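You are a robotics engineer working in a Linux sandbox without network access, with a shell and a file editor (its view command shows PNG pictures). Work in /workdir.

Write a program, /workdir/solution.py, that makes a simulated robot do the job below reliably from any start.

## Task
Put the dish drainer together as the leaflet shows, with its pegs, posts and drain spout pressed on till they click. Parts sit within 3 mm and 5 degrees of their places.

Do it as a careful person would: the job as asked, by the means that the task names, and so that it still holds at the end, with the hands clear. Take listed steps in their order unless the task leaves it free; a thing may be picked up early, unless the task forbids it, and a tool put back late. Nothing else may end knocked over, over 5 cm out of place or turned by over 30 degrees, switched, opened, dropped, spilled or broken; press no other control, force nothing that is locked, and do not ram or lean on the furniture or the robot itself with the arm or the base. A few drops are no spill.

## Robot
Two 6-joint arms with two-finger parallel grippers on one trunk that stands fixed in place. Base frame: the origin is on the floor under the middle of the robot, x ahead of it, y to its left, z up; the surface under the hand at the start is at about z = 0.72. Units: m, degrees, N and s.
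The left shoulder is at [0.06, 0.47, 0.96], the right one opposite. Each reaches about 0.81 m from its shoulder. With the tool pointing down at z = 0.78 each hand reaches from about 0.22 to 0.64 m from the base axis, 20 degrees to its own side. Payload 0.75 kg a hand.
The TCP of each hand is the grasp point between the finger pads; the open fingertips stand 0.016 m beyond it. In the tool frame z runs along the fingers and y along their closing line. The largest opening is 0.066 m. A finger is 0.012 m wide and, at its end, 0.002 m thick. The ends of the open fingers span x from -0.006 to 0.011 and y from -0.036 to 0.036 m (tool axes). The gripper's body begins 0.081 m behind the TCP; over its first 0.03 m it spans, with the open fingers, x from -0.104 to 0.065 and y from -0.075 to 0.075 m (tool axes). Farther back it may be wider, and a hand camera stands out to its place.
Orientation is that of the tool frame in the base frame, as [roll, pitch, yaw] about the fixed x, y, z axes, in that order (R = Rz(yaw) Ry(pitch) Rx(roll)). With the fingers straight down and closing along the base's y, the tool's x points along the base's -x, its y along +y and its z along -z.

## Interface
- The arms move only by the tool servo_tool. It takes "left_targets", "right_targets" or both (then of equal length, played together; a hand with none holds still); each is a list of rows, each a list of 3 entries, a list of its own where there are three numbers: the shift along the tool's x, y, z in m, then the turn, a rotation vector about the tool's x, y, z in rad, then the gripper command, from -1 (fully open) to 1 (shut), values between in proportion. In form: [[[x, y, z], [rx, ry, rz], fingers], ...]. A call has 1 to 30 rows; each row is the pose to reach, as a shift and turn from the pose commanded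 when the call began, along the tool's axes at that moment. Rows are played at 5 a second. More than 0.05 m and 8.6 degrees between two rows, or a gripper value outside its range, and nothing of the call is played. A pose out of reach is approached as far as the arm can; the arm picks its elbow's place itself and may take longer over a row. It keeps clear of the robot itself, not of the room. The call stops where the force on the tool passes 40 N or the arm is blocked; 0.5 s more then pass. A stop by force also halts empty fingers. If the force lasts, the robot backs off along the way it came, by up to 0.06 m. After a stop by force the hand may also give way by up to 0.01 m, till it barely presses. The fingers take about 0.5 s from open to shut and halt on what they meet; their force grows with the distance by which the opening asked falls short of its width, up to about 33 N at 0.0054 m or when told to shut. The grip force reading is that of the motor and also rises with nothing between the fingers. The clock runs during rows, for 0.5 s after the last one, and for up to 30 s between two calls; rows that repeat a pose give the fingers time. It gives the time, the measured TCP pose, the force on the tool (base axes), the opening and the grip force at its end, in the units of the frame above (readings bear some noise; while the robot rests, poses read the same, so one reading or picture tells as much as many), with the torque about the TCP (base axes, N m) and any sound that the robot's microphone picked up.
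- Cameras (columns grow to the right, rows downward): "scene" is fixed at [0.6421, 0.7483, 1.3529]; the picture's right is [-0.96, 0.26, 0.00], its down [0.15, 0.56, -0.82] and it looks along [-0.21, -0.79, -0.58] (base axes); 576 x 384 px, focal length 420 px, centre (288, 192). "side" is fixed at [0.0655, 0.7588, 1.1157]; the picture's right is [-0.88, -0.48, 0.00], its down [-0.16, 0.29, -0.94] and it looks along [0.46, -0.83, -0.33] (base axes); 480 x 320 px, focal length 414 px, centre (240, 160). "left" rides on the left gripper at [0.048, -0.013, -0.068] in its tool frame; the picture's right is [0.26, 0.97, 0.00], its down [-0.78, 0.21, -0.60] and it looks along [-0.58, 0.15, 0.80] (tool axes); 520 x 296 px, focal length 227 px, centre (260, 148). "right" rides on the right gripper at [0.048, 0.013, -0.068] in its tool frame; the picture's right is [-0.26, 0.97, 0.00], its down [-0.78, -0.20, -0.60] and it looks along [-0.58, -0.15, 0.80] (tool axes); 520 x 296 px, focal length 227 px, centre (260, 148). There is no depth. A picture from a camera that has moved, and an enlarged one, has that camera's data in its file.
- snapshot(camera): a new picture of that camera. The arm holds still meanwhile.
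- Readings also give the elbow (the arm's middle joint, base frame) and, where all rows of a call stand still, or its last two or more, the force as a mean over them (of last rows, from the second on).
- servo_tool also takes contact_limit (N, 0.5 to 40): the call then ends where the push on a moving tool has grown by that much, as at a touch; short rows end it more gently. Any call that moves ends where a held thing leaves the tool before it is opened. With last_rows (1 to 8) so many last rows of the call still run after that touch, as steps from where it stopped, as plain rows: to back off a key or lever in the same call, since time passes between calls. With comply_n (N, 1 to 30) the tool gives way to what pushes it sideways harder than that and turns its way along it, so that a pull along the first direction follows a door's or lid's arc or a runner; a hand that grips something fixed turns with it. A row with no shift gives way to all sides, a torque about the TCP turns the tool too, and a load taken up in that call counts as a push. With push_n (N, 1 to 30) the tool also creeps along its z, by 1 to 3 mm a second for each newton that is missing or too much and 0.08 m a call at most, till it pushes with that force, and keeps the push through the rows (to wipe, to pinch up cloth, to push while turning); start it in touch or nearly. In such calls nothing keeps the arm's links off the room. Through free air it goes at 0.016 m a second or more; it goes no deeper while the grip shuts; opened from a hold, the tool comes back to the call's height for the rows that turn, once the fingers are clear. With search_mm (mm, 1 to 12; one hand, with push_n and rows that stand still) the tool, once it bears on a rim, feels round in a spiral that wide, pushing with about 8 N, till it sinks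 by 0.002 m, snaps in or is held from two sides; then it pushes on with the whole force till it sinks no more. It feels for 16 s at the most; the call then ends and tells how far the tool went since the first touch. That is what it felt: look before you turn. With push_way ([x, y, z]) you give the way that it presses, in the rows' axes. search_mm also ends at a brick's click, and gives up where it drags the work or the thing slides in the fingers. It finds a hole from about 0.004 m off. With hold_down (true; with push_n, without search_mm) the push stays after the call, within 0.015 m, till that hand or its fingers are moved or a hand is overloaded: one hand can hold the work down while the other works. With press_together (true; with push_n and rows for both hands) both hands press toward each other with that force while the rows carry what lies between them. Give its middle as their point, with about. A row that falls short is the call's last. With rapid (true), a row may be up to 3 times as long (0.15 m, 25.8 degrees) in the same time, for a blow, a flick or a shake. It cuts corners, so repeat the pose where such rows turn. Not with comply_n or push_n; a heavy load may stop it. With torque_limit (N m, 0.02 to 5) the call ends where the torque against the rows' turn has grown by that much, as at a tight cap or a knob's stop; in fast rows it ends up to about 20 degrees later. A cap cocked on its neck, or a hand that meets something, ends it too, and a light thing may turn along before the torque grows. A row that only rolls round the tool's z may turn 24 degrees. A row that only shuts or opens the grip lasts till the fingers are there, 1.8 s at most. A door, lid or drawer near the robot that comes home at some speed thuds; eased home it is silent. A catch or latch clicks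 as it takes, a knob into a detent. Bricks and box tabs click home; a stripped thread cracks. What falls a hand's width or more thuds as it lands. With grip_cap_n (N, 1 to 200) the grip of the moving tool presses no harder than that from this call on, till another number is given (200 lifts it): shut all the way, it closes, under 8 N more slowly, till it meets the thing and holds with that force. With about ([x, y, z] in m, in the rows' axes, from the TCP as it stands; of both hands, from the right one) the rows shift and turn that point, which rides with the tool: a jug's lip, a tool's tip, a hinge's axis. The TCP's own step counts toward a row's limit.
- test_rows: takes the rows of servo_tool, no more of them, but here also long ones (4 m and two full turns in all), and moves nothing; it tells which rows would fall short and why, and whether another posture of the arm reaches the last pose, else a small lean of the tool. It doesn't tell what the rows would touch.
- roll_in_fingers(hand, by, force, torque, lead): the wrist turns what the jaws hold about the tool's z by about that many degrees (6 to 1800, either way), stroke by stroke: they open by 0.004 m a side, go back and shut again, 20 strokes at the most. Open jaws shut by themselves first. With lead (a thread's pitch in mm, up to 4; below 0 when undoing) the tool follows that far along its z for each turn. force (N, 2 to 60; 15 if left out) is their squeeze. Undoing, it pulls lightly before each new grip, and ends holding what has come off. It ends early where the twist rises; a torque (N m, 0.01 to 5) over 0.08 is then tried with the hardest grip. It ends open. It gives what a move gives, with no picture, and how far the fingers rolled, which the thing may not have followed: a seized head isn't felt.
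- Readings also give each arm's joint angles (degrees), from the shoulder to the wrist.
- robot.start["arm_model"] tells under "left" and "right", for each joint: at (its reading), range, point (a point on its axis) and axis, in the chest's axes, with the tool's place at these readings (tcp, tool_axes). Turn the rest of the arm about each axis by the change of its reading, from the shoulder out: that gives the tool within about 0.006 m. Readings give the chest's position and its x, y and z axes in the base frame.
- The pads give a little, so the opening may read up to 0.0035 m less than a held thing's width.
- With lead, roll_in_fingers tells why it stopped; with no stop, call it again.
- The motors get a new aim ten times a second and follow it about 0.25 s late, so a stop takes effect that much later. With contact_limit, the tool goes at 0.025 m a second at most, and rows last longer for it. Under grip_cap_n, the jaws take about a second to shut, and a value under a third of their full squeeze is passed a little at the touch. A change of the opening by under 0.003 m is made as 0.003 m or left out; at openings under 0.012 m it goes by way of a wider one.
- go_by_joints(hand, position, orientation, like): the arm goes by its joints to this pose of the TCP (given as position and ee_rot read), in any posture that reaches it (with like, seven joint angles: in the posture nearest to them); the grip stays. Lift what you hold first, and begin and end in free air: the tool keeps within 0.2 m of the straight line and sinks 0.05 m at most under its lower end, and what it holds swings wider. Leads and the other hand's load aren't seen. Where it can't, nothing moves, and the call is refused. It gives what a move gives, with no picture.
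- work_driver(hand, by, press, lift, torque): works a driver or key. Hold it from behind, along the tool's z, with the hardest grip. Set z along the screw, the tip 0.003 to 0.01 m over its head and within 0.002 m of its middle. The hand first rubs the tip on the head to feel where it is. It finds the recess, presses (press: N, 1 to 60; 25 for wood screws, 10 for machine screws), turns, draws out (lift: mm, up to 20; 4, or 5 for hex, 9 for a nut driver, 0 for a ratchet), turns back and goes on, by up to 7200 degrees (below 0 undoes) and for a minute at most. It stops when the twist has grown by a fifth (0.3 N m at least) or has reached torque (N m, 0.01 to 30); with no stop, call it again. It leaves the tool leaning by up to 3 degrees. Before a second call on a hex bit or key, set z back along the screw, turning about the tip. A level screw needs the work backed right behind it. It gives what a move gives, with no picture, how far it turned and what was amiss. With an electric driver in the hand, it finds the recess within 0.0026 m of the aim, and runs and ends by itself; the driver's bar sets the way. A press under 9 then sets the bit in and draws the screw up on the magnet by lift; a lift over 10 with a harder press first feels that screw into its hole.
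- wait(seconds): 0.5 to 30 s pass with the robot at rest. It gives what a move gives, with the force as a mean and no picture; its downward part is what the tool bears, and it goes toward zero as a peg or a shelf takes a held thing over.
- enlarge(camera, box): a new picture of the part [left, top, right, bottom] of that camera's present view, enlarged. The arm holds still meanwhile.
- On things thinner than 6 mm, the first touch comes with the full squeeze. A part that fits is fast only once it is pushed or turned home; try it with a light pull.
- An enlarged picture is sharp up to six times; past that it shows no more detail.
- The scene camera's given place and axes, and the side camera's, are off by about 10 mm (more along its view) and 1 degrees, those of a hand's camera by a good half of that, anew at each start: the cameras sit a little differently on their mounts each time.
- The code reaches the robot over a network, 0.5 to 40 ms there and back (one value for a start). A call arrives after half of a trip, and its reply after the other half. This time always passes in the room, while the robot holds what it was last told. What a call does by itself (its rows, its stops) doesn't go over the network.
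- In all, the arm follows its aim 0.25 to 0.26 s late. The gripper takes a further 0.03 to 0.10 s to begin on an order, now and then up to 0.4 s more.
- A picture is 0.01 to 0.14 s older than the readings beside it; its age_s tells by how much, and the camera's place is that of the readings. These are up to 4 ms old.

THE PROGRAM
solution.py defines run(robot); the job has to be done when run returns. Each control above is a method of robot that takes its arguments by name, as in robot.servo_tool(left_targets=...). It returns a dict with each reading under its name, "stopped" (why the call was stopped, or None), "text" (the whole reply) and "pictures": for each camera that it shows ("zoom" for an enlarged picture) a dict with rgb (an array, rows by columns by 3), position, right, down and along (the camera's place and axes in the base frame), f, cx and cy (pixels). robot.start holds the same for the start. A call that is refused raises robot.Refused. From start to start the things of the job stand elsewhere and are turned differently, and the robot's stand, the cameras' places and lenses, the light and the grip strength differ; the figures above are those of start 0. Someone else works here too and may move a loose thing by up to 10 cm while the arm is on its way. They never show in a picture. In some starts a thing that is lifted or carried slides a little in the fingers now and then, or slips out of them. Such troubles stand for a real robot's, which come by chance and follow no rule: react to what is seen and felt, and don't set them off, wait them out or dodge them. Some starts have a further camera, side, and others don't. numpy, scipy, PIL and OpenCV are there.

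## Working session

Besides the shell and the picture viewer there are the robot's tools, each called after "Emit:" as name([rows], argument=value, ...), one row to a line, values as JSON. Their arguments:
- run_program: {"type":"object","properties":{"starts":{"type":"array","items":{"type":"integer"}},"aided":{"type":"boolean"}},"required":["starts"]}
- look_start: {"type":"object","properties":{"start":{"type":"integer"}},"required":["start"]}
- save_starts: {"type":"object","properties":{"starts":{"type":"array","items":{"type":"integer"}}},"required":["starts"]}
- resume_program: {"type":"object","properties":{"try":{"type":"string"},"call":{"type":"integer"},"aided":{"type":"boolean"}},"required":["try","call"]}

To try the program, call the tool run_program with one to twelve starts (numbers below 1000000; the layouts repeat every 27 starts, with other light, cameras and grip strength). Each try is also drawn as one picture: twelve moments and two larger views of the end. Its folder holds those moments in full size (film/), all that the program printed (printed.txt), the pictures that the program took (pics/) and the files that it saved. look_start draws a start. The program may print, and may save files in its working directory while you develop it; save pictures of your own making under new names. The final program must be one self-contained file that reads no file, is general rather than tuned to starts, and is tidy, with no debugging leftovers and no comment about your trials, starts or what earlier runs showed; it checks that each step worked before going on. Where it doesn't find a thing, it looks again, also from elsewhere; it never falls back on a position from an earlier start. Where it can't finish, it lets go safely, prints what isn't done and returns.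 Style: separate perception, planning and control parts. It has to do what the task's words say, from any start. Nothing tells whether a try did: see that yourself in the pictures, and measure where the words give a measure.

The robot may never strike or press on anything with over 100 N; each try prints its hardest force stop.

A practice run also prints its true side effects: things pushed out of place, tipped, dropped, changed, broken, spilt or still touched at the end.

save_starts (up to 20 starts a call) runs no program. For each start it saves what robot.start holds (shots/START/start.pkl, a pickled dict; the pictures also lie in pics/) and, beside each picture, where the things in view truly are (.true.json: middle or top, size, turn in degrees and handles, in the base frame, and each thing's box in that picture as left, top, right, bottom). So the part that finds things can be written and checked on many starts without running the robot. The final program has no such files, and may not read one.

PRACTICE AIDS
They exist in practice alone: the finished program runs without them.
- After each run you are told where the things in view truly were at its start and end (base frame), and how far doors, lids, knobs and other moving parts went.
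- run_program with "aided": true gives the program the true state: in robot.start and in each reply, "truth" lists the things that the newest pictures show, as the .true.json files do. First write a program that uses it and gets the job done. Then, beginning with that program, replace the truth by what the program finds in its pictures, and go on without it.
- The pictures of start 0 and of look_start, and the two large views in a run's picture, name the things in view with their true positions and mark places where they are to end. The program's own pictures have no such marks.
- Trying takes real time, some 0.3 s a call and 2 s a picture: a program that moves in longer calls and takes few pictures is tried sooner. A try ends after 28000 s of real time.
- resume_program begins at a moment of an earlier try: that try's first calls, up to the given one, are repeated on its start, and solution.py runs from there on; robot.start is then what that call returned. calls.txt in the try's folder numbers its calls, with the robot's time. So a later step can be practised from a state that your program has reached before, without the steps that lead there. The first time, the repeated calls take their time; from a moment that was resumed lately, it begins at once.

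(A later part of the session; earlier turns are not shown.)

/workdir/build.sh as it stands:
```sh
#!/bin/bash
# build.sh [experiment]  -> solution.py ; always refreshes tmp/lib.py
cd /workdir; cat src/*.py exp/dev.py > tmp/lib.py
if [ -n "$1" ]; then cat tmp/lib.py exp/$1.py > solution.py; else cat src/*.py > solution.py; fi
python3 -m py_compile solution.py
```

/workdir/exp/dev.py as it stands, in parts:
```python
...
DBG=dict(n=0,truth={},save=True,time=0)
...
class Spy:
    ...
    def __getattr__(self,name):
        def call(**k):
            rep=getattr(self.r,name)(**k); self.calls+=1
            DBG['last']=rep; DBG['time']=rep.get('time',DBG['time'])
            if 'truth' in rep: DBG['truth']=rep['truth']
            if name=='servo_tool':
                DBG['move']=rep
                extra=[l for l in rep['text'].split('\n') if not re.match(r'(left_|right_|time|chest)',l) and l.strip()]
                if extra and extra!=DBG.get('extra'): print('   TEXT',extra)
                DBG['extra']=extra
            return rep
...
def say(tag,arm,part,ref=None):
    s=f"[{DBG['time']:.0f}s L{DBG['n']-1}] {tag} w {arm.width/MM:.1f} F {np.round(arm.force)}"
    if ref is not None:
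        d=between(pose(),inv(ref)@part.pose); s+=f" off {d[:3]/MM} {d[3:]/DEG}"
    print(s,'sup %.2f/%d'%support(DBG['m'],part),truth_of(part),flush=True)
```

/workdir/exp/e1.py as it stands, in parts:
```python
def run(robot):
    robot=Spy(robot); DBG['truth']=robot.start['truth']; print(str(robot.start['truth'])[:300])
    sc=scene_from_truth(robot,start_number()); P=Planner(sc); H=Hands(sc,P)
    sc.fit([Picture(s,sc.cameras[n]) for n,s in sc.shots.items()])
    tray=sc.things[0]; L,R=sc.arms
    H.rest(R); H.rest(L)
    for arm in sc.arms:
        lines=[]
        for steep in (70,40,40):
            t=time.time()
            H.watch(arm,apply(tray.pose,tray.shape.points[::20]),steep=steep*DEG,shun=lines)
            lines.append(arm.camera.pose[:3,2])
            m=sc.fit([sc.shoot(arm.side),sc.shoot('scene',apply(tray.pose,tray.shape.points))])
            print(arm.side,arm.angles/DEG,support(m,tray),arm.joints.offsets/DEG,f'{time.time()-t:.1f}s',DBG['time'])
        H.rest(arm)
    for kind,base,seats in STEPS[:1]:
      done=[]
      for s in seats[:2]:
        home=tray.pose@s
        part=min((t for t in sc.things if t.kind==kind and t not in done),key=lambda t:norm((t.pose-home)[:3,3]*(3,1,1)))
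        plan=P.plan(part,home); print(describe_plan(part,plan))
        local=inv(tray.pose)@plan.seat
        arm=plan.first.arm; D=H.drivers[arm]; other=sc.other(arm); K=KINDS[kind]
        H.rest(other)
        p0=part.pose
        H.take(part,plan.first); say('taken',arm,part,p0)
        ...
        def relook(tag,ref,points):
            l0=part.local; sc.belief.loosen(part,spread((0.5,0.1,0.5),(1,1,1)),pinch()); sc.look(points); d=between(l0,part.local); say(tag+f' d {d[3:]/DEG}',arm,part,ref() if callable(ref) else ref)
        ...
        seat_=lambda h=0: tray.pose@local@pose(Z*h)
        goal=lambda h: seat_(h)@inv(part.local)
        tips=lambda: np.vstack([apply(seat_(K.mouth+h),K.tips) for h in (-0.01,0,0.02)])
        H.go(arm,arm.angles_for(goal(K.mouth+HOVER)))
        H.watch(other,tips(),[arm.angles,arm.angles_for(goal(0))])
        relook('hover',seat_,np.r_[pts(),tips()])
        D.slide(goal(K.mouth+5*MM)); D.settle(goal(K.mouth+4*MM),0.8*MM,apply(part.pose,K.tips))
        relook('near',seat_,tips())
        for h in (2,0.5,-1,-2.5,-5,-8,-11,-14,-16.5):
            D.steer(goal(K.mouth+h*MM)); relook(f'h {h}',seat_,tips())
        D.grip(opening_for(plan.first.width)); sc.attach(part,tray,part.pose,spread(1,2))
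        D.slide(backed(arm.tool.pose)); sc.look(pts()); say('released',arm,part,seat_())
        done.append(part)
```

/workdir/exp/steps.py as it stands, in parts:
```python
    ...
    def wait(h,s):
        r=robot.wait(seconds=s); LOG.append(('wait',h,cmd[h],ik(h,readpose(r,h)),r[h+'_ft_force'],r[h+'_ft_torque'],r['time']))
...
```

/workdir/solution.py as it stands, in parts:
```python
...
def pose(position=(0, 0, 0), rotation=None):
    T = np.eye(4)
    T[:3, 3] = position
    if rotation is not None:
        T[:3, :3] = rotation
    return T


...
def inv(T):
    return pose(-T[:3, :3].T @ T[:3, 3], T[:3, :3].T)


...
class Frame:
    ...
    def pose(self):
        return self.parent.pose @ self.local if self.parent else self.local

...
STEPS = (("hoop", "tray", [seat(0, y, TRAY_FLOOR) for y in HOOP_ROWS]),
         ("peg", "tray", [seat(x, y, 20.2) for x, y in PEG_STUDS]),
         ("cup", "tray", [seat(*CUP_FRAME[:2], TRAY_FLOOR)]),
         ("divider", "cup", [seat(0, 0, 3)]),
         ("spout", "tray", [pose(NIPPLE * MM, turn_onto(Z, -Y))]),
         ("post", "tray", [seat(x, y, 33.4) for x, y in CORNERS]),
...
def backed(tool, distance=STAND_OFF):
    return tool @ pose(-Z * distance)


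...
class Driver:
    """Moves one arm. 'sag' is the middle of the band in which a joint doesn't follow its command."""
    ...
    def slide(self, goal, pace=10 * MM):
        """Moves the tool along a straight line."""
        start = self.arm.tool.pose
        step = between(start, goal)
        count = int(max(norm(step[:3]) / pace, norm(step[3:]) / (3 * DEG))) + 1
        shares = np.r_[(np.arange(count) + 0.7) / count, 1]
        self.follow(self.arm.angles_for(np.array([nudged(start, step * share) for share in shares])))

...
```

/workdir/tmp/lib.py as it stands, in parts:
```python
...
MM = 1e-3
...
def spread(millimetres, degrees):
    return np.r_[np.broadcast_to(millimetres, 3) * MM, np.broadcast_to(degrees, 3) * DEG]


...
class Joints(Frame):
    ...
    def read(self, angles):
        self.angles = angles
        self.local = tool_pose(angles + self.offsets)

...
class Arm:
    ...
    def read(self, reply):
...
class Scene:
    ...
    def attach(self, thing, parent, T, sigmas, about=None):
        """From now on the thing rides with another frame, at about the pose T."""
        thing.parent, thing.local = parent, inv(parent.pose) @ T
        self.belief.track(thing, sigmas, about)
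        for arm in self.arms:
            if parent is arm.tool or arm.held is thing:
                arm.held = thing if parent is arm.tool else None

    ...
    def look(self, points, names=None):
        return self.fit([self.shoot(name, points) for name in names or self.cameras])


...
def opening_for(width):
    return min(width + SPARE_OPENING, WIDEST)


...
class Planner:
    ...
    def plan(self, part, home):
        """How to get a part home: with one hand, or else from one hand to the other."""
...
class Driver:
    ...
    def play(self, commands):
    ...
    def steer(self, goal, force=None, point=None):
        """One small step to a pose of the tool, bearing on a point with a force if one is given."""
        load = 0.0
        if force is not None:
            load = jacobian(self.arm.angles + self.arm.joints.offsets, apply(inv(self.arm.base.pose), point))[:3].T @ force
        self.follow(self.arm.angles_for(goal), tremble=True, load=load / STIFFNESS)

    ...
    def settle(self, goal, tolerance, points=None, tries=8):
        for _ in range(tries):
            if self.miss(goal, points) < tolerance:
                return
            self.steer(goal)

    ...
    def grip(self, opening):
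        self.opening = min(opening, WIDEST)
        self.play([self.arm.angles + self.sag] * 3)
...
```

Emit:
run_program(starts=[3], aided=true)

```text
start 3: the program ran to its end; ended at 238 s after 205 calls; force stops 0; side effects: none; picture: runs/011_start3/film.png
truly, at the start (base frame, m): plate hoop middle [0.49, 0.33, 0.775], turned -90.0 degrees; plate hoop middle [0.49, 0.298, 0.775], turned -90.0 degrees; plate hoop middle [0.49, 0.266, 0.775], turned -90.0 degrees; plate hoop middle [0.49, 0.234, 0.775], turned -90.0 degrees; cutlery cup middle [0.59, 0.285, 0.757], turned -110.0 degrees; orange divider middle [0.35, 0.33, 0.774], turned -90.0 degrees; side rail middle [0.295, -0.047, 0.726], turned -94.0 degrees; side rail middle [0.597, -0.02, 0.726], turned -92.0 degrees; yellow tumbler peg middle [0.484, -0.268, 0.778], turned -90.0 degrees; yellow tumbler peg middle [0.484, -0.32, 0.778], turned -90.0 degrees; yellow tumbler peg middle [0.484, -0.372, 0.778], turned -90.0 degrees; white corner post middle [0.536, -0.242, 0.772], turned -90.0 degrees; white corner post middle [0.536, -0.294, 0.772], turned -90.0 degrees; white corner post middle [0.536, -0.346, 0.772], turned -90.0 degrees; white corner post middle [0.536, -0.398, 0.772], turned -90.0 degrees; grey drain spout middle [0.356, -0.36, 0.73], turned -108.0 degrees
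truly, at the end (base frame, m): plate hoop middle [0.49, 0.33, 0.775], turned -90.0 degrees; plate hoop middle [0.49, 0.298, 0.775], turned -90.0 degrees; plate hoop middle [0.44, 0.049, 0.783], turned 90.0 degrees; plate hoop middle [0.44, 0.011, 0.783], turned 90.0 degrees; cutlery cup middle [0.59, 0.285, 0.757], turned -110.0 degrees; orange divider middle [0.35, 0.33, 0.774], turned -90.0 degrees; side rail middle [0.295, -0.047, 0.726], turned -94.0 degrees; side rail middle [0.597, -0.02, 0.726], turned -92.0 degrees; yellow tumbler peg middle [0.484, -0.268, 0.778], turned -90.0 degrees; yellow tumbler peg middle [0.484, -0.32, 0.778], turned -90.0 degrees; yellow tumbler peg middle [0.484, -0.372, 0.778], turned -90.0 degrees; white corner post middle [0.536, -0.242, 0.772], turned -90.0 degrees; white corner post middle [0.536, -0.294, 0.772], turned -90.0 degrees; white corner post middle [0.536, -0.346, 0.772], turned -90.0 degrees; white corner post middle [0.536, -0.398, 0.772], turned -90.0 degrees; grey drain spout middle [0.356, -0.36, 0.73], turned -108.0 degrees
193s L28] lifted d [ 0.06 -0.05  0.  ] w 10.6 F [ 0. -0. -5.] off [-1.17  0.43 39.66] [-0.36 -0.25  0.13] sup 0.72/240 truth-est [ 0.39  0.07 -1.  ] tilt 0 yaw -90.0
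   TEXT ["left joints allow a turn about the tool's z of: [70.0, -270.0]"]
   TEXT ["left joints allow a turn about the tool's z of: [40.0, -300.0]"]
   TEXT ["right joints allow a turn about the tool's z of: [150.0, -200.0]"]
   TEXT ["right joints allow a turn about the tool's z of: [120.0, -220.0]"]
[217s L29] hover d [ 0.37  0.03 -0.03] w 10.6 F [-5.  5. -0.] off [-4.23 -1.28 40.49] [-0.53  0.79  0.45] sup 0.66/408 truth-est [-0.51 -0.23 -0.82] tilt 1 yaw 91.0
   TEXT ["left joints allow a turn about the tool's z of: [40.0, -300.0]"]
[223s L30] near d [ 0.37  0.25 -0.14] w 10.6 F [ 2. -1. -3.] off [-0.67 -0.56 20.45] [-0.39  0.3   0.17] sup 0.59/185 truth-est [-0.34 -0.61 -1.79] tilt 0 yaw 90.0
[224s L31] h 2 d [-0.66  0.    0.01] w 10.6 F [ 7. -8. -1.] off [-1.29  2.82 20.62] [0.73 0.43 0.13] sup 0.59/184 truth-est [ 0.13 -0.15 -1.97] tilt 1 yaw 90.0
[226s L32] h 0.5 d [ 0.17 -0.3  -0.1 ] w 10.6 F [-8. 10. -0.] off [ 0.51  0.94 18.19] [ 0.14 -0.25  0.24] sup 0.61/188 truth-est [ 0.38 -0.55 -1.55] tilt 0 yaw 90.0
[227s L33] h -1 d [0.03 0.03 0.11] w 10.6 F [ 6. -6. -1.] off [-0.07  0.25 15.68] [ 0.01 -0.03  0.09] sup 0.62/171 truth-est [-0.02 -0.13 -2.08] tilt 0 yaw 90.0
[228s L34] h -2.5 d [-0.28  0.12  0.07] w 10.6 F [ 1. -1.  0.] off [ 0.46 -0.13 13.71] [ 0.23 -0.02 -0.12] sup 0.61/163 truth-est [-0.48 -0.69 -2.12] tilt 0 yaw 90.0
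[229s L35] h -5 d [ 0.17 -0.1  -0.09] w 10.6 F [-5.  5.  1.] off [-0.55  0.3  13.26] [ 0.09  0.17 -0.1 ] sup 0.62/164 truth-est [-0.33 -0.15 -1.69] tilt 0 yaw 90.0
[231s L36] h -8 d [-1.24  0.81 -0.08] w 10.6 F [-6.  6. -0.] off [ 0.09 -0.49  5.37] [ 0.65  0.46 -0.04] sup 0.62/155 truth-est [-0.46 -0.39 -1.82] tilt 1 yaw 90.0
[232s L37] h -11 d [ 0.16 -0.22  0.05] w 10.6 F [-7.  9.  1.] off [-0.45  0.45  7.9 ] [ 0.02 -0.14 -0.04] sup 0.63/165 truth-est [-0.49  0.06 -1.38] tilt 0 yaw 90.0
[233s L38] h -14 d [ 0.22 -0.32 -0.01] w 10.6 F [ 5. -5.  0.] off [-0.01 -0.43  2.33] [-0.24 -0.2  -0.07] sup 0.62/163 truth-est [-0.1  -0.6  -1.82] tilt 0 yaw 90.0
[234s L39] h -16.5 d [ 0.06 -0.03  0.05] w 10.6 F [ 10. -10.   1.] off [-0.37  0.2   0.29] [-0.04 -0.12 -0.11] sup 0.61/155 truth-est [-0.39 -0.13 -1.81] tilt 0 yaw 90.0
[238s L40] released w 24.6 F [-0.  0. -5.] off [-0.12  0.31  0.02] [ 4.4  -0.07  0.09] sup 0.64/387 truth-est [-0.09 -0.66 -1.44] tilt 5 yaw 90.0
```

```bash
cd /workdir; grep -v "joints allow" runs/011_start3/printed.txt | cut -c1-210 | head -30; python3 - <<'EOF'
import pickle
s=pickle.load(open('shots/0/start.pkl','rb')); print(s.keys())
EOF
```

```text
[{'name': 'plate hoop', 'centre': [0.49, 0.33, 0.775], 'size': [0.012, 0.097, 0.094], 'yaw': -90.0, 'tilt': 0, 'foot_top_z': [0.728, 0.822]}, {'name': 'plate hoop', 'centre': [0.49, 0.298, 0.775], 'size': [0.01
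left [-36.02  22.27  72.95 -35.87  75.01 -58.43] (np.float64(0.6890081162970015), 1544) [-0.35 -0.08  0.06  3.07  0.24  2.45] 5.9s 23.1
left [  -8.88   40.59   76.65  -72.97   75.33 -100.93] (np.float64(0.6405165872804129), 1827) [-0.39  0.05 -0.07  3.08  0.    2.4 ] 4.3s 28.8
left [-80.44  37.96  57.27  24.05  80.19 -98.52] (np.float64(0.6773586272627617), 1765) [-0.47  0.03 -0.09  3.1  -0.08  2.25] 7.1s 40.0
right [37.07 21.09 75.5  29.63 72.47 54.02] (np.float64(0.6460980519685507), 1565) [-0.36  0.08  0.19  1.67 -0.35  1.8 ] 5.3s 59.7
right [10.25 40.13 75.88 66.3  75.86 96.5 ] (np.float64(0.6470165877072891), 1698) [-0.31 -0.03  0.41  1.63 -0.05  2.03] 4.0s 64.9
right [ 89.59  44.08  63.8  -43.1   78.53 109.15] (np.float64(0.6655294682224472), 1547) [-0.3   0.01  0.4   1.62 -0.05  2.05] 7.3s 76.1
l tilt 10 roll 10 q [-31, 40, 75, 6, 70, -37] at [0, 0, 88] -> l tilt 10 roll 10 q [-47, 51, 53, -10, 68, 132]
[103s L10] taken w 10.8 F [-6.  3. -0.] off [-0.59 -0.29  0.58] [-0.95 -0.11 -0.04] sup 0.75/207 truth-est [ 0.42  0.2  -0.93] tilt 1 yaw -90.0
[108s L10] crept w 10.8 F [ 1. -1. -5.] off [-0.73 -0.84 21.1 ] [-1.09 -0.14  0.02] sup 0.75/207 truth-est [ 0.48 -0.33 -0.44] tilt 2 yaw -90.0
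[110s L11] lifted d [ 0.7  -0.92 -0.22] w 10.8 F [ 0. -1. -4.] off [ 0.85 -1.89 39.73] [-1.79 -1.21  0.46] sup 0.73/254 truth-est [-0.29  0.19 -1.04] tilt 2 yaw -90.0
[133s L12] hover d [-0.15  0.07  0.02] w 10.8 F [-4.  5.  0.] off [-2.3  -1.3  40.59] [-0.04  0.79 -0.1 ] sup 0.67/386 truth-est [-0.54 -0.62 -0.5 ] tilt 1 yaw 90.0
[142s L13] near d [-0.07  0.22 -0.08] w 10.8 F [ 0. -0. -2.] off [-0.81  0.39 21.66] [0.07 0.37 0.11] sup 0.62/168 truth-est [-0.43 -0.02 -1.57] tilt 0 yaw 90.0
[144s L14] h 2 d [-0.16 -0.25  0.05] w 10.8 F [-10.  10.  -0.] off [ 1.38  1.15 19.54] [ 0.26 -0.41  0.13] sup 0.61/171 truth-est [ 0.11 -0.41 -1.5 ] tilt 0 yaw 90.0
[145s L15] h 0.5 d [-0.08 -0.04 -0.02] w 10.8 F [-6.  7.  0.] off [-0.03 -0.79 18.06] [-0.08 -0.1  -0.08] sup 0.62/172 truth-est [-0.04 -0.08 -2.07] tilt 0 yaw 90.0
[146s L16] h -1 d [ 0.25 -0.02  0.03] w 10.8 F [ 1. -1.  2.] off [-1.35  0.74 16.86] [-0.03  0.31 -0.03] sup 0.59/175 truth-est [-0.03 -0.59 -1.95] tilt 0 yaw 90.0
[148s L17] h -2.5 d [ 0.14  0.08 -0.03] w 10.8 F [-1.  0.  1.] off [ 0.53 -0.19 12.64] [-0.04 -0.03  0.01] sup 0.63/156 truth-est [-0.42 -0.52 -1.77] tilt 0 yaw 90.0
[149s L18] h -5 d [-0.05 -0.11 -0.07] w 10.8 F [-3.  3.  1.] off [-0.51  0.31 12.82] [0.13 0.04 0.02] sup 0.63/154 truth-est [-0.4  -0.15 -1.  ] tilt 0 yaw 90.0
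[150s L19] h -8 d [ 0.53 -0.47  0.02] w 10.8 F [ 1. -0.  2.] off [-0.4   0.4   9.66] [-0.3  -0.35  0.03] sup 0.64/150 truth-est [ 0.38 -0.71 -1.89] tilt 0 yaw 90.0
[151s L20] h -11 d [ 0.02  0.05 -0.04] w 10.8 F [ 8. -9. -2.] off [ 0.43 -0.58  3.41] [-0.31 -0.23  0.18] sup 0.65/151 truth-est [ 0.31 -0.69 -1.67] tilt 0 yaw 90.0
[153s L21] h -14 d [-0.19  0.31  0.18] w 10.8 F [ 10. -11.  -3.] off [ 0.17 -0.67  0.17] [0.12 0.31 0.04] sup 0.64/157 truth-est [ 0.5  -0.13 -1.46] tilt 0 yaw 90.0
[154s L22] h -16.5 d [-0.39  0.3  -0.02] w 10.8 F [-9.  9.  0.] off [ 0.13 -0.21  0.72] [ 0.22  0.28 -0.35] sup 0.61/152 truth-est [ 0.42 -0.76 -1.06] tilt 0 yaw 90.0
[157s L23] released w 24.6 F [ 2. -2. -4.] off [ 0.01 -0.91  0.13] [-5.14 -0.03  0.01] sup 0.63/382 truth-est [ 0.05 -0.07 -1.35] tilt 5 yaw 90.0
l tilt 0 roll 0 q [-24, 34, 86, -3, 60, -27] at [0, 0, 88] -> l tilt 0 roll 0 q [-47, 52, 51, -3, 77, 130]
[187s L27] taken w 10.6 F [ 5. -2. -0.] off [ 0.45 -0.27 -0.22] [-0.24 -0.15  0.07] sup 0.72/202 truth-est [-0.28 -0.35 -1.12] tilt 0 yaw -90.0
[192s L27] crept w 10.6 F [ 2. -1. -5.] off [-0.03 -0.16 19.09] [-0.26 -0.12  0.1 ] sup 0.72/202 truth-est [ 0.15 -0.37 -1.43] tilt 0 yaw -90.0
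[193s L28] lifted d [ 0.06 -0.05  0.  ] w 10.6 F [ 0. -0. -5.] off [-1.17  0.43 39.66] [-0.36 -0.25  0.13] sup 0.72/240 truth-est [ 0.39  0.07 -1.  ] tilt 0 yaw -90.0
[217s L29] hover d [ 0.37  0.03 -0.03] w 10.6 F [-5.  5. -0.] off [-4.23 -1.28 40.49] [-0.53  0.79  0.45] sup 0.66/408 truth-est [-0.51 -0.23 -0.82] tilt 1 yaw 91.0
[223s L30] near d [ 0.37  0.25 -0.14] w 10.6 F [ 2. -1. -3.] off [-0.67 -0.56 20.45] [-0.39  0.3   0.17] sup 0.59/185 truth-est [-0.34 -0.61 -1.79] tilt 0 yaw 90.0
[224s L31] h 2 d [-0.66  0.    0.01] w 10.6 F [ 7. -8. -1.] off [-1.29  2.82 20.62] [0.73 0.43 0.13] sup 0.59/184 truth-est [ 0.13 -0.15 -1.97] tilt 1 yaw 90.0
dict_keys(['stopped', 'text', 'time', 'left_position', 'left_ee_rot', 'left_ft_force', 'left_ft_torque', 'left_gripper_width', 'left_grip_force', 'left_joint angles', 'left_elbow', 'right_position', 'right_ee_rot', 'right_ft_force', 'right_ft_torque', 'right_gripper_width', 'right_grip_force', 'right_joint angles', 'right_elbow', 'chest position', 'chest axes', 'pictures', 'arm_model'])
```

View /workdir/runs/011_start3/film.png

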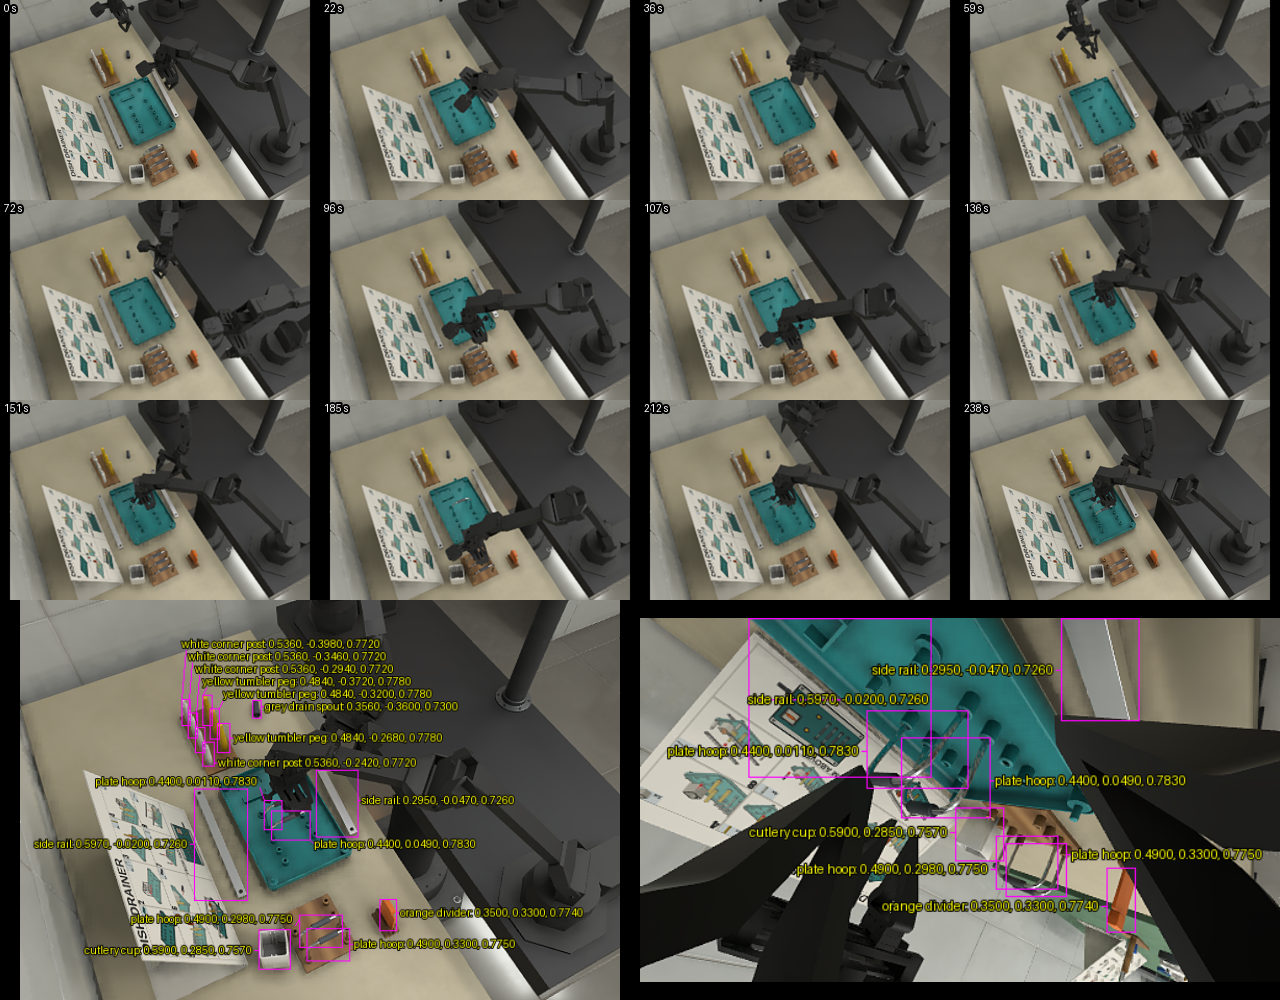

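View /workdir/runs/011_start3/look040.jpg

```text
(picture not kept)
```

```bash
cd /workdir; python3 - <<'EOF'
import cv2,numpy as np
a=cv2.imread('runs/011_start3/look013.jpg'); cv2.imwrite('tmp/v.png',a)
EOF
ls runs/011_start3/pics | wc -l; tail -5 runs/011_start3/calls.txt | cut -c1-300
```

```text
236
201 237.5 s servo_tool
202 237.5 s enlarge
203 237.6 s enlarge
204 237.6 s enlarge
205 237.7 s enlarge
```

View /workdir/tmp/v.png

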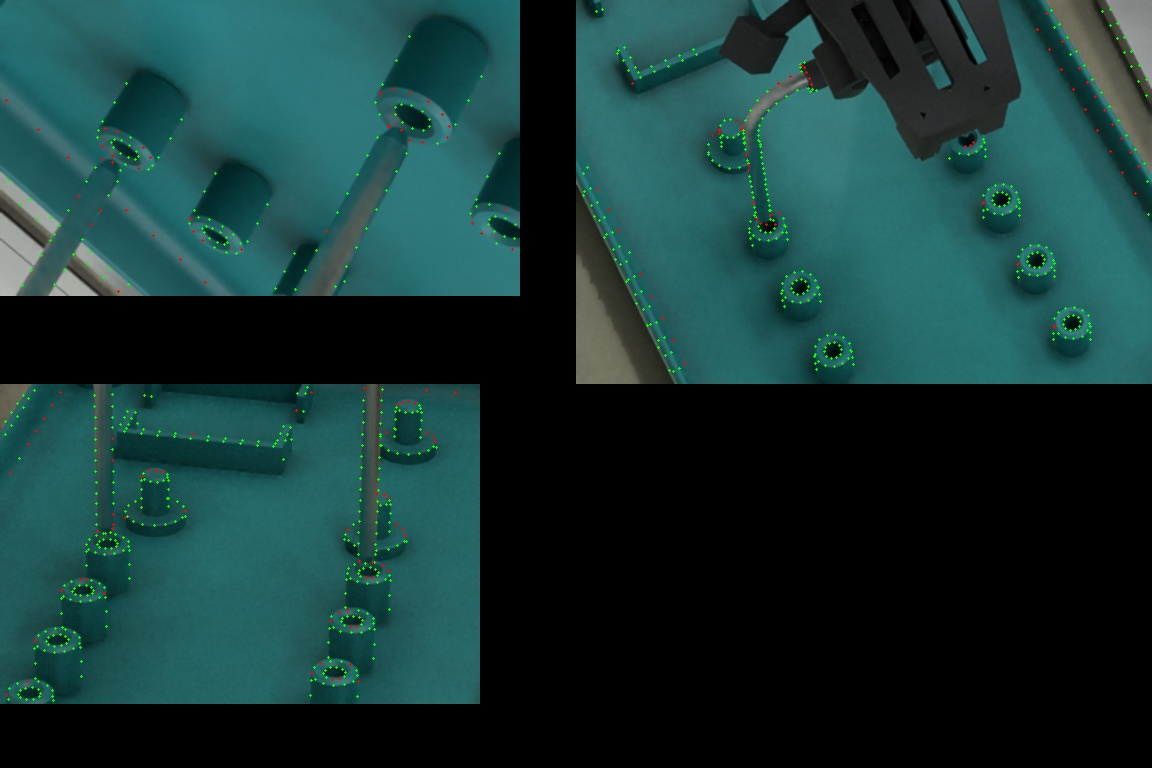

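```bash
cd /workdir; python3 - <<'EOF'
import re
s=open('exp/dev.py').read()
s=s.replace("r'(left_|right_|time|chest)'","r'(left|right)(_| joints allow)|time|chest'")
s+='''
def checkpoint(name,robot,scene,*state):
    scene.robot=None; pickle.dump((scene,)+state,open(f'ck_{name}_{robot.calls+DBG.get("calls0",0)}.pkl','wb')); scene.robot=robot
def restore(path,robot):
    state=pickle.load(open(path,'rb')); state[0].robot=robot; DBG['calls0']=int(path.split('_')[-1][:-4]); return state
'''
open('exp/dev.py','w').write(s)
s=open('exp/e1.py').read()
s=s.replace("; print(str(robot.start['truth'])[:300])","").replace("seats[:2]","seats").replace("for steep in (70,40,40)","for steep in (60,40)")
s=s.replace("""        for h in (2,0.5,-1,-2.5,-5,-8,-11,-14,-16.5):
            D.steer(goal(K.mouth+h*MM)); relook(f'h {h}',seat_,tips())
        D.grip(opening_for(plan.first.width)); sc.attach(part,tray,part.pose,spread(1,2))
""","""        for h in (2,0.5,-1,-2.5,-5,-8,-11,-14,-16):
            D.steer(goal(K.mouth+h*MM)); say(f'h {h}',arm,part,seat_())
        relook('low',seat_,pts())
        D.settle(goal(0.2*MM),0.5*MM); relook('low',seat_,pts())
        D.opening=0.016; D.play([D.command]*2); sc.attach(part,tray,part.pose,spread(1,2)); sc.look(pts()); say('opened',arm,part,seat_())
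        for k in range(2):
            robot.wait(seconds=2); sc.attach(part,tray,part.pose,spread(1,2)); sc.look(pts()); say('waited',arm,part,seat_())
        D.opening=0.025; D.play([D.command]*2); sc.attach(part,tray,part.pose,spread(1,2)); sc.look(pts()); say('wider',arm,part,seat_())
        sc.attach(part,tray,part.pose,spread(1,2))
""")
s+="    checkpoint('hoops',robot,sc,H,done)\n"
open('exp/e1.py','w').write(s)
EOF
./build.sh e1
```

```text
(no output)
```

Emit:
run_program(starts=[9], aided=true)

```text
start 9: the program crashed; ended at 373 s after 386 calls; force stops 0; side effects: none; picture: runs/012_start9/film.png
truly, at the start (base frame, m): plate hoop middle [0.49, 0.33, 0.775], turned -90.0 degrees; plate hoop middle [0.49, 0.298, 0.775], turned -90.0 degrees; plate hoop middle [0.49, 0.266, 0.775], turned -90.0 degrees; plate hoop middle [0.49, 0.234, 0.775], turned -90.0 degrees; cutlery cup middle [0.294, 0.292, 0.757], turned 2.0 degrees; orange divider middle [0.35, 0.33, 0.774], turned -90.0 degrees; side rail middle [0.283, 0.01, 0.726], turned -87.0 degrees; side rail middle [0.582, 0.061, 0.726], turned -92.0 degrees; yellow tumbler peg middle [0.484, -0.268, 0.778], turned -90.0 degrees; yellow tumbler peg middle [0.484, -0.32, 0.778], turned -90.0 degrees; yellow tumbler peg middle [0.484, -0.372, 0.778], turned -90.0 degrees; white corner post middle [0.536, -0.242, 0.772], turned -90.0 degrees; white corner post middle [0.536, -0.294, 0.772], turned -90.0 degrees; white corner post middle [0.536, -0.346, 0.772], turned -90.0 degrees; white corner post middle [0.536, -0.398, 0.772], turned -90.0 degrees; grey drain spout middle [0.711, -0.333, 0.73], turned -164.0 degrees
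truly, at the end (base frame, m): plate hoop middle [0.44, 0.11, 0.783], turned -90.0 degrees; plate hoop middle [0.44, 0.078, 0.783], turned -90.0 degrees; plate hoop middle [0.44, 0.046, 0.783], turned 90.0 degrees; plate hoop middle [0.44, 0.014, 0.783], turned 90.0 degrees; cutlery cup middle [0.294, 0.292, 0.757], turned 2.0 degrees; orange divider middle [0.35, 0.33, 0.774], turned -90.0 degrees; side rail middle [0.283, 0.01, 0.726], turned -87.0 degrees; side rail middle [0.582, 0.061, 0.726], turned -92.0 degrees; yellow tumbler peg middle [0.484, -0.268, 0.778], turned -90.0 degrees; yellow tumbler peg middle [0.484, -0.32, 0.778], turned -90.0 degrees; yellow tumbler peg middle [0.484, -0.372, 0.778], turned -90.0 degrees; white corner post middle [0.536, -0.242, 0.772], turned -90.0 degrees; white corner post middle [0.536, -0.294, 0.772], turned -90.0 degrees; white corner post middle [0.536, -0.346, 0.772], turned -90.0 degrees; white corner post middle [0.536, -0.398, 0.772], turned -90.0 degrees; grey drain spout middle [0.711, -0.333, 0.73], turned -164.0 degrees
  1.  1.] off [ 1.21 -1.18 14.25] [-0.23 -0.24  0.07] sup 0.47/179 truth-est [-0.22  0.86  1.11] tilt 0 yaw -90.0
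[355s L53] h -8 w 10.4 F [ 1. -1.  2.] off [ 1.03 -1.11 10.57] [-0.27 -0.25  0.04] sup 0.47/179 truth-est [-1.04  0.76  1.8 ] tilt 0 yaw -90.0
[356s L53] h -11 w 10.4 F [-1.  0.  2.] off [-0.16  0.03  6.17] [-0.03  0.05  0.06] sup 0.47/179 truth-est [-0.08 -0.19  1.19] tilt 0 yaw -90.0
[357s L53] h -14 w 10.4 F [-3.  3.  1.] off [0.2  0.28 1.25] [-0.05 -0.1  -0.17] sup 0.47/179 truth-est [-0.32  0.56  2.12] tilt 0 yaw -90.0
[358s L53] h -16 w 10.4 F [-1.  2.  3.] off [ 1.08 -0.71  2.23] [-0.05 -0.22 -0.21] sup 0.47/179 truth-est [-0.1   0.54  2.14] tilt 0 yaw -90.0
[358s L54] low d [-0.23  0.14  0.02] w 10.4 F [-1.  2.  3.] off [ 0.57 -0.3   2.5 ] [ 0.14 -0.07 -0.2 ] sup 0.61/304 truth-est [0.29 0.28 0.88] tilt 0 yaw -90.0
[362s L55] low d [-0.36 -0.1   0.02] w 10.4 F [-3.  2. -2.] off [ 0.3  -0.07  0.02] [ 0.22 -0.08 -0.09] sup 0.59/293 truth-est [-0.44  0.12  1.38] tilt 0 yaw -90.0
[364s L56] opened w 15.6 F [-2.  2. -0.] off [ 0.13  0.22 -0.43] [ 0.51 -0.14 -0.11] sup 0.57/302 truth-est [-0.22  1.06  1.83] tilt 1 yaw -90.0
[367s L57] waited w 15.6 F [-2.  2. -0.] off [-0.03  0.2  -0.08] [ 0.04 -0.07 -0.02] sup 0.58/305 truth-est [-0.11 -0.29  1.49] tilt 0 yaw -90.0
[370s L58] waited w 15.6 F [-2.  2. -0.] off [-0.21  0.3   0.11] [ 0.12  0.14 -0.06] sup 0.58/305 truth-est [-0.1  -0.32  1.31] tilt 0 yaw -90.0
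[371s L59] wider w 25.6 F [ 4. -4.  1.] off [-0.04  0.1  -0.01] [ 0.09 -0.03 -0.03] sup 0.61/318 truth-est [-0.14 -0.15  1.43] tilt 0 yaw -90.0
[373s L60] released w 25.6 F [ 1. -0. -4.] off [ 0.06  0.09 -0.08] [ 0.09 -0.12 -0.04] sup 0.58/356 truth-est [-0.17 -0.15  1.49] tilt 0 yaw -90.0
Traceback (most recent call last):
  File "solution.py", line 1454, in run
    checkpoint('hoops',robot,sc,H,done)
    ~~~~~~~~~~^^^^^^^^^^^^^^^^^^^^^^^^^
  File "solution.py", line 1399, in checkpoint
    scene.robot=None; pickle.dump((scene,)+state,open(f'ck_{name}_{robot.calls+DBG.get("calls0",0)}.pkl','wb')); scene.robot=robot
                      ~~~~~~~~~~~^^^^^^^^^^^^^^^^^^^^^^^^^^^^^^^^^^^^^^^^^^^^^^^^^^^^^^^^^^^^^^^^^^^^^^^^^^^^^^
_pickle.PicklingError: Can't pickle <class '<run_path>.Scene'>: import of module '<run_path>' failed
```

```bash
cd /workdir
python3 - <<'EOF'
s=open('exp/dev.py').read()
s=s.replace("def checkpoint(name,robot,scene,*state):\n","def register():\n    import sys,types\n    m=types.ModuleType(__name__); m.__dict__.update(globals()); sys.modules['<run_path>']=m\ndef checkpoint(name,robot,scene,*state):\n    register(); pickle.dump(PLAYS,open('plays.pkl','wb'))\n").replace("def restore(path,robot):\n","def restore(path,robot):\n    register()\n")
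s+='''
PLAYS=[]
_play0=Driver.play
def _play(self,commands):
    q0=self.arm.angles; t0=DBG['time']
    try: _play0(self,commands)
    finally: PLAYS.append(dict(side=self.arm.side,q0=q0,c=np.array(commands),q=self.arm.angles,t0=t0,t=DBG['time'],F=self.arm.force,held=self.arm.held and self.arm.held.kind,tag=DBG.get('tag')))
Driver.play=_play
'''
open('exp/dev.py','w').write(s)
s=open('exp/e1.py').read()
s=s.replace("STEPS[:1]","(STEPS[1],)")
a=s.index("        for h in (2,0.5"); b=s.index("        D.slide(backed(arm.tool.pose))")
s=s[:a]+"""        DBG['tag']='contact'
        for h in (2,0.5,-1,-2.5,-5,-8,-11,-14):
            D.steer(goal(K.mouth+h*MM)); say(f'h {h}',arm,part,seat_())
            if (inv(seat_())@part.pose)[2,3]>K.mouth+(h+4)*MM: break
        relook('low',seat_,tips())
        sag=D.sag.copy()
        for F in (5,10,15,20,25,30):
            h=(inv(seat_())@part.pose)[2,3]
            D.steer(goal(h),-F*Z,part.pose[:3,3]); D.sag=sag.copy(); relook(f'F {F}',seat_,pts())
            if 'click' in D.heard: break
        D.steer(goal((inv(seat_())@part.pose)[2,3]))
        D.opening=0.03; D.play([D.command]*2); sc.attach(part,tray,part.pose,spread(1,2)); sc.look(pts()); say('wider',arm,part,seat_())
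        DBG['tag']=None
"""+s[b:]
open('exp/e2.py','w').write(s)
EOF
./build.sh e2
```

```text
(no output)
```

Emit:
run_program(starts=[9,0], aided=true)

```text
start 9: the program crashed; ended at 121 s after 108 calls; force stops 0; side effects: dd peg0 is still touched; picture: runs/013_start9/film.png
truly, at the start (base frame, m): plate hoop middle [0.49, 0.33, 0.775], turned -90.0 degrees; plate hoop middle [0.49, 0.298, 0.775], turned -90.0 degrees; plate hoop middle [0.49, 0.266, 0.775], turned -90.0 degrees; plate hoop middle [0.49, 0.234, 0.775], turned -90.0 degrees; cutlery cup middle [0.294, 0.292, 0.757], turned 2.0 degrees; orange divider middle [0.35, 0.33, 0.774], turned -90.0 degrees; side rail middle [0.283, 0.01, 0.726], turned -87.0 degrees; side rail middle [0.582, 0.061, 0.726], turned -92.0 degrees; yellow tumbler peg middle [0.484, -0.268, 0.778], turned -90.0 degrees; yellow tumbler peg middle [0.484, -0.32, 0.778], turned -90.0 degrees; yellow tumbler peg middle [0.484, -0.372, 0.778], turned -90.0 degrees; white corner post middle [0.536, -0.242, 0.772], turned -90.0 degrees; white corner post middle [0.536, -0.294, 0.772], turned -90.0 degrees; white corner post middle [0.536, -0.346, 0.772], turned -90.0 degrees; white corner post middle [0.536, -0.398, 0.772], turned -90.0 degrees; grey drain spout middle [0.711, -0.333, 0.73], turned -164.0 degrees
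truly, at the end (base frame, m): plate hoop middle [0.49, 0.33, 0.775], turned -90.0 degrees; plate hoop middle [0.49, 0.298, 0.775], turned -90.0 degrees; plate hoop middle [0.49, 0.266, 0.775], turned -90.0 degrees; plate hoop middle [0.49, 0.234, 0.775], turned -90.0 degrees; cutlery cup middle [0.294, 0.292, 0.757], turned 2.0 degrees; orange divider middle [0.35, 0.33, 0.774], turned -90.0 degrees; side rail middle [0.283, 0.01, 0.726], turned -87.0 degrees; side rail middle [0.582, 0.061, 0.726], turned -92.0 degrees; yellow tumbler peg middle [0.479, -0.034, 0.791], turned 31.0 degrees; yellow tumbler peg middle [0.484, -0.32, 0.778], turned -90.0 degrees; yellow tumbler peg middle [0.484, -0.372, 0.778], turned -90.0 degrees; white corner post middle [0.536, -0.242, 0.772], turned -90.0 degrees; white corner post middle [0.536, -0.294, 0.772], turned -90.0 degrees; white corner post middle [0.536, -0.346, 0.772], turned -90.0 degrees; white corner post middle [0.536, -0.398, 0.772], turned -90.0 degrees; grey drain spout middle [0.711, -0.333, 0.73], turned -164.0 degrees
 [ 0.91 -1.87 16.13] [-0.5  -0.18  0.05] sup 0.76/134 truth-est [-0.07  0.47  0.18] tilt 0 yaw 30.0
[113s L12] low d [-0.   -0.01  0.  ] w 14.8 F [4. 4. 6.] off [ 0.98 -1.86 15.98] [-0.5  -0.18  0.04] sup 0.78/140 truth-est [-0.03  0.43  0.3 ] tilt 0 yaw 30.0
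[115s L13] F 5 d [ 0.03 -0.66  0.04] w 14.8 F [-7. -6.  5.] off [ 0.08  0.48 11.78] [-0.38 -0.08 -0.08] sup 0.71/199 truth-est [-0.52  0.25  0.42] tilt 0 yaw 31.0
[116s L14] F 10 d [-0.09 -0.81  0.04] w 14.8 F [-6. -6.  9.] off [0.1  0.07 7.2 ] [-0.6  -0.2  -0.13] sup 0.69/200 truth-est [ 0.24  0.21 -0.08] tilt 1 yaw 31.0
[117s L15] F 15 d [ 0.03 -0.15  0.02] w 14.8 F [-5. -5. 17.] off [0.1  0.03 5.64] [ 0.01  0.   -0.17] sup 0.69/199 truth-est [-0.18 -0.21  0.42] tilt 0 yaw 31.0
[118s L16] F 20 d [ 0.02 -0.09  0.05] w 14.8 F [-2. -4. 17.] off [0.14 0.05 5.29] [ 0.18  0.09 -0.25] sup 0.69/199 truth-est [-0.24 -0.38 -0.25] tilt 0 yaw 31.0
[120s L17] F 25 d [-0.03 -0.17  0.  ] w 14.8 F [ 6.  6. 21.] off [0.07 0.09 4.92] [ 0.06  0.03 -0.24] sup 0.70/199 truth-est [-0.18 -0.2   0.1 ] tilt 0 yaw 31.0
   TEXT ['heard: snap']
[121s L18] F 30 d [ 0.04 -1.49 -0.01] w 14.8 F [-5. -5. 19.] off [0.04 0.04 1.2 ] [-0.87 -0.34 -0.29] sup 0.70/196 truth-est [-0.7   0.49 -0.18] tilt 1 yaw 31.0
Traceback (most recent call last):
  File "solution.py", line 1466, in run
    D.steer(goal((inv(seat_())@part.pose)[2,3]))
    ~~~~~~~^^^^^^^^^^^^^^^^^^^^^^^^^^^^^^^^^^^^^
  File "solution.py", line 1237, in steer
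    self.follow(self.arm.angles_for(goal), tremble=True, load=load / STIFFNESS)
    ~~~~~~~~~~~^^^^^^^^^^^^^^^^^^^^^^^^^^^^^^^^^^^^^^^^^^^^^^^^^^^^^^^^^^^^^^^^
  File "solution.py", line 1210, in follow
    self.play(commands)
    ~~~~~~~~~^^^^^^^^^^
  File "solution.py", line 1412, in _play
    try: _play0(self,commands)
         ~~~~~~^^^^^^^^^^^^^^^
  File "solution.py", line 1192, in play
    reply = self.scene.robot.servo_tool(**{self.arm.side + "_targets": rows})
  File "solution.py", line 1376, in call
    rep=getattr(self.r,name)(**k); self.calls+=1
Refused: row 1 steps farther than a row can; nothing moved

start 0: the program crashed; ended at 119 s after 103 calls; force stops 0; side effects: dd peg0 is still touched; picture: runs/013_start0/film.png
truly, at the start (base frame, m): plate hoop middle [0.54, 0.28, 0.775], turned -90.0 degrees; plate hoop middle [0.54, 0.248, 0.775], turned -90.0 degrees; plate hoop middle [0.54, 0.216, 0.775], turned -90.0 degrees; plate hoop middle [0.54, 0.184, 0.775], turned -90.0 degrees; cutlery cup middle [0.423, 0.39, 0.757], turned 16.0 degrees; orange divider middle [0.4, 0.28, 0.774], turned -90.0 degrees; side rail middle [0.341, -0.214, 0.726], turned -87.0 degrees; side rail middle [0.637, -0.077, 0.726], turned -93.0 degrees; yellow tumbler peg middle [0.534, -0.318, 0.778], turned -90.0 degrees; yellow tumbler peg middle [0.534, -0.37, 0.778], turned -90.0 degrees; yellow tumbler peg middle [0.534, -0.422, 0.778], turned -90.0 degrees; white corner post middle [0.586, -0.292, 0.772], turned -90.0 degrees; white corner post middle [0.586, -0.344, 0.772], turned -90.0 degrees; white corner post middle [0.586, -0.396, 0.772], turned -90.0 degrees; white corner post middle [0.586, -0.448, 0.772], turned -90.0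 degrees; grey drain spout middle [0.469, -0.248, 0.73], turned -5.0 degrees
truly, at the end (base frame, m): plate hoop middle [0.54, 0.28, 0.775], turned -90.0 degrees; plate hoop middle [0.54, 0.248, 0.775], turned -90.0 degrees; plate hoop middle [0.54, 0.216, 0.775], turned -90.0 degrees; plate hoop middle [0.54, 0.184, 0.775], turned -90.0 degrees; cutlery cup middle [0.423, 0.39, 0.757], turned 16.0 degrees; orange divider middle [0.4, 0.28, 0.774], turned -90.0 degrees; side rail middle [0.341, -0.214, 0.726], turned -87.0 degrees; side rail middle [0.637, -0.077, 0.726], turned -93.0 degrees; yellow tumbler peg middle [0.529, -0.084, 0.791], turned -45.0 degrees; yellow tumbler peg middle [0.534, -0.37, 0.778], turned -90.0 degrees; yellow tumbler peg middle [0.534, -0.422, 0.778], turned -90.0 degrees; white corner post middle [0.586, -0.292, 0.772], turned -90.0 degrees; white corner post middle [0.586, -0.344, 0.772], turned -90.0 degrees; white corner post middle [0.586, -0.396, 0.772], turned -90.0 degrees; white corner post middle [0.586, -0.448, 0.772], turned -90.0 degrees; grey drain spout middle [0.469, -0.248, 0.73], turned -5.0 degrees
20.61] [ 0.1  -0.12 -0.16] sup 0.67/148 truth-est [ 0.08 -0.07  1.  ] tilt 0 yaw -45.0
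[110s L12] low d [ 0.01 -0.14  0.  ] w 14.8 F [-12. -10.  -1.] off [-0.33  0.75 20.66] [ 0.09 -0.26 -0.17] sup 0.65/146 truth-est [ 0.01 -0.15  1.02] tilt 0 yaw -45.0
[112s L13] F 5 d [-0.03  0.1   0.03] w 14.8 F [-2. -1.  1.] off [-1.34  0.66 16.73] [ 0.15  0.39 -0.13] sup 0.71/197 truth-est [0.22 0.26 1.11] tilt 0 yaw -45.0
[113s L14] F 10 d [ 0.23 -1.89 -0.03] w 14.8 F [5. 5. 4.] off [-0.39  0.03 11.37] [-0.13 -1.31 -0.11] sup 0.68/200 truth-est [ 0.31 -0.09  0.53] tilt 1 yaw -45.0
[114s L15] F 15 d [-0.14 -2.16  0.  ] w 14.8 F [-6. -6. 10.] off [0.04 0.   6.72] [ 0.05 -1.65  0.  ] sup 0.66/199 truth-est [ 0.08 -0.05  1.26] tilt 2 yaw -45.0
[116s L16] F 20 d [ 0.02 -0.1   0.01] w 14.8 F [-3. -2. 19.] off [0.02 0.02 5.28] [ 0.18 -0.02  0.06] sup 0.68/198 truth-est [0.03 0.03 0.71] tilt 0 yaw -45.0
[117s L17] F 25 d [-0.04 -0.02  0.02] w 14.8 F [ 4.  3. 21.] off [0.05 0.06 4.67] [ 0.13 -0.05  0.08] sup 0.70/198 truth-est [ 0.07 -0.04  0.3 ] tilt 0 yaw -45.0
   TEXT ['heard: snap']
[118s L18] F 30 d [-0.   -1.75  0.01] w 14.8 F [-10.  -9.  24.] off [ 0.08 -0.    1.11] [-0.03 -1.07  0.2 ] sup 0.66/198 truth-est [-0.27  0.51  0.86] tilt 1 yaw -45.0
Traceback (most recent call last):
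  File "solution.py", line 1466, in run
    D.steer(goal((inv(seat_())@part.pose)[2,3]))
    ~~~~~~~^^^^^^^^^^^^^^^^^^^^^^^^^^^^^^^^^^^^^
  File "solution.py", line 1237, in steer
    self.follow(self.arm.angles_for(goal), tremble=True, load=load / STIFFNESS)
    ~~~~~~~~~~~^^^^^^^^^^^^^^^^^^^^^^^^^^^^^^^^^^^^^^^^^^^^^^^^^^^^^^^^^^^^^^^^
  File "solution.py", line 1210, in follow
    self.play(commands)
    ~~~~~~~~~^^^^^^^^^^
  File "solution.py", line 1412, in _play
    try: _play0(self,commands)
         ~~~~~~^^^^^^^^^^^^^^^
  File "solution.py", line 1192, in play
    reply = self.scene.robot.servo_tool(**{self.arm.side + "_targets": rows})
  File "solution.py", line 1376, in call
    rep=getattr(self.r,name)(**k); self.calls+=1
Refused: row 1 steps farther than a row can; nothing moved
```

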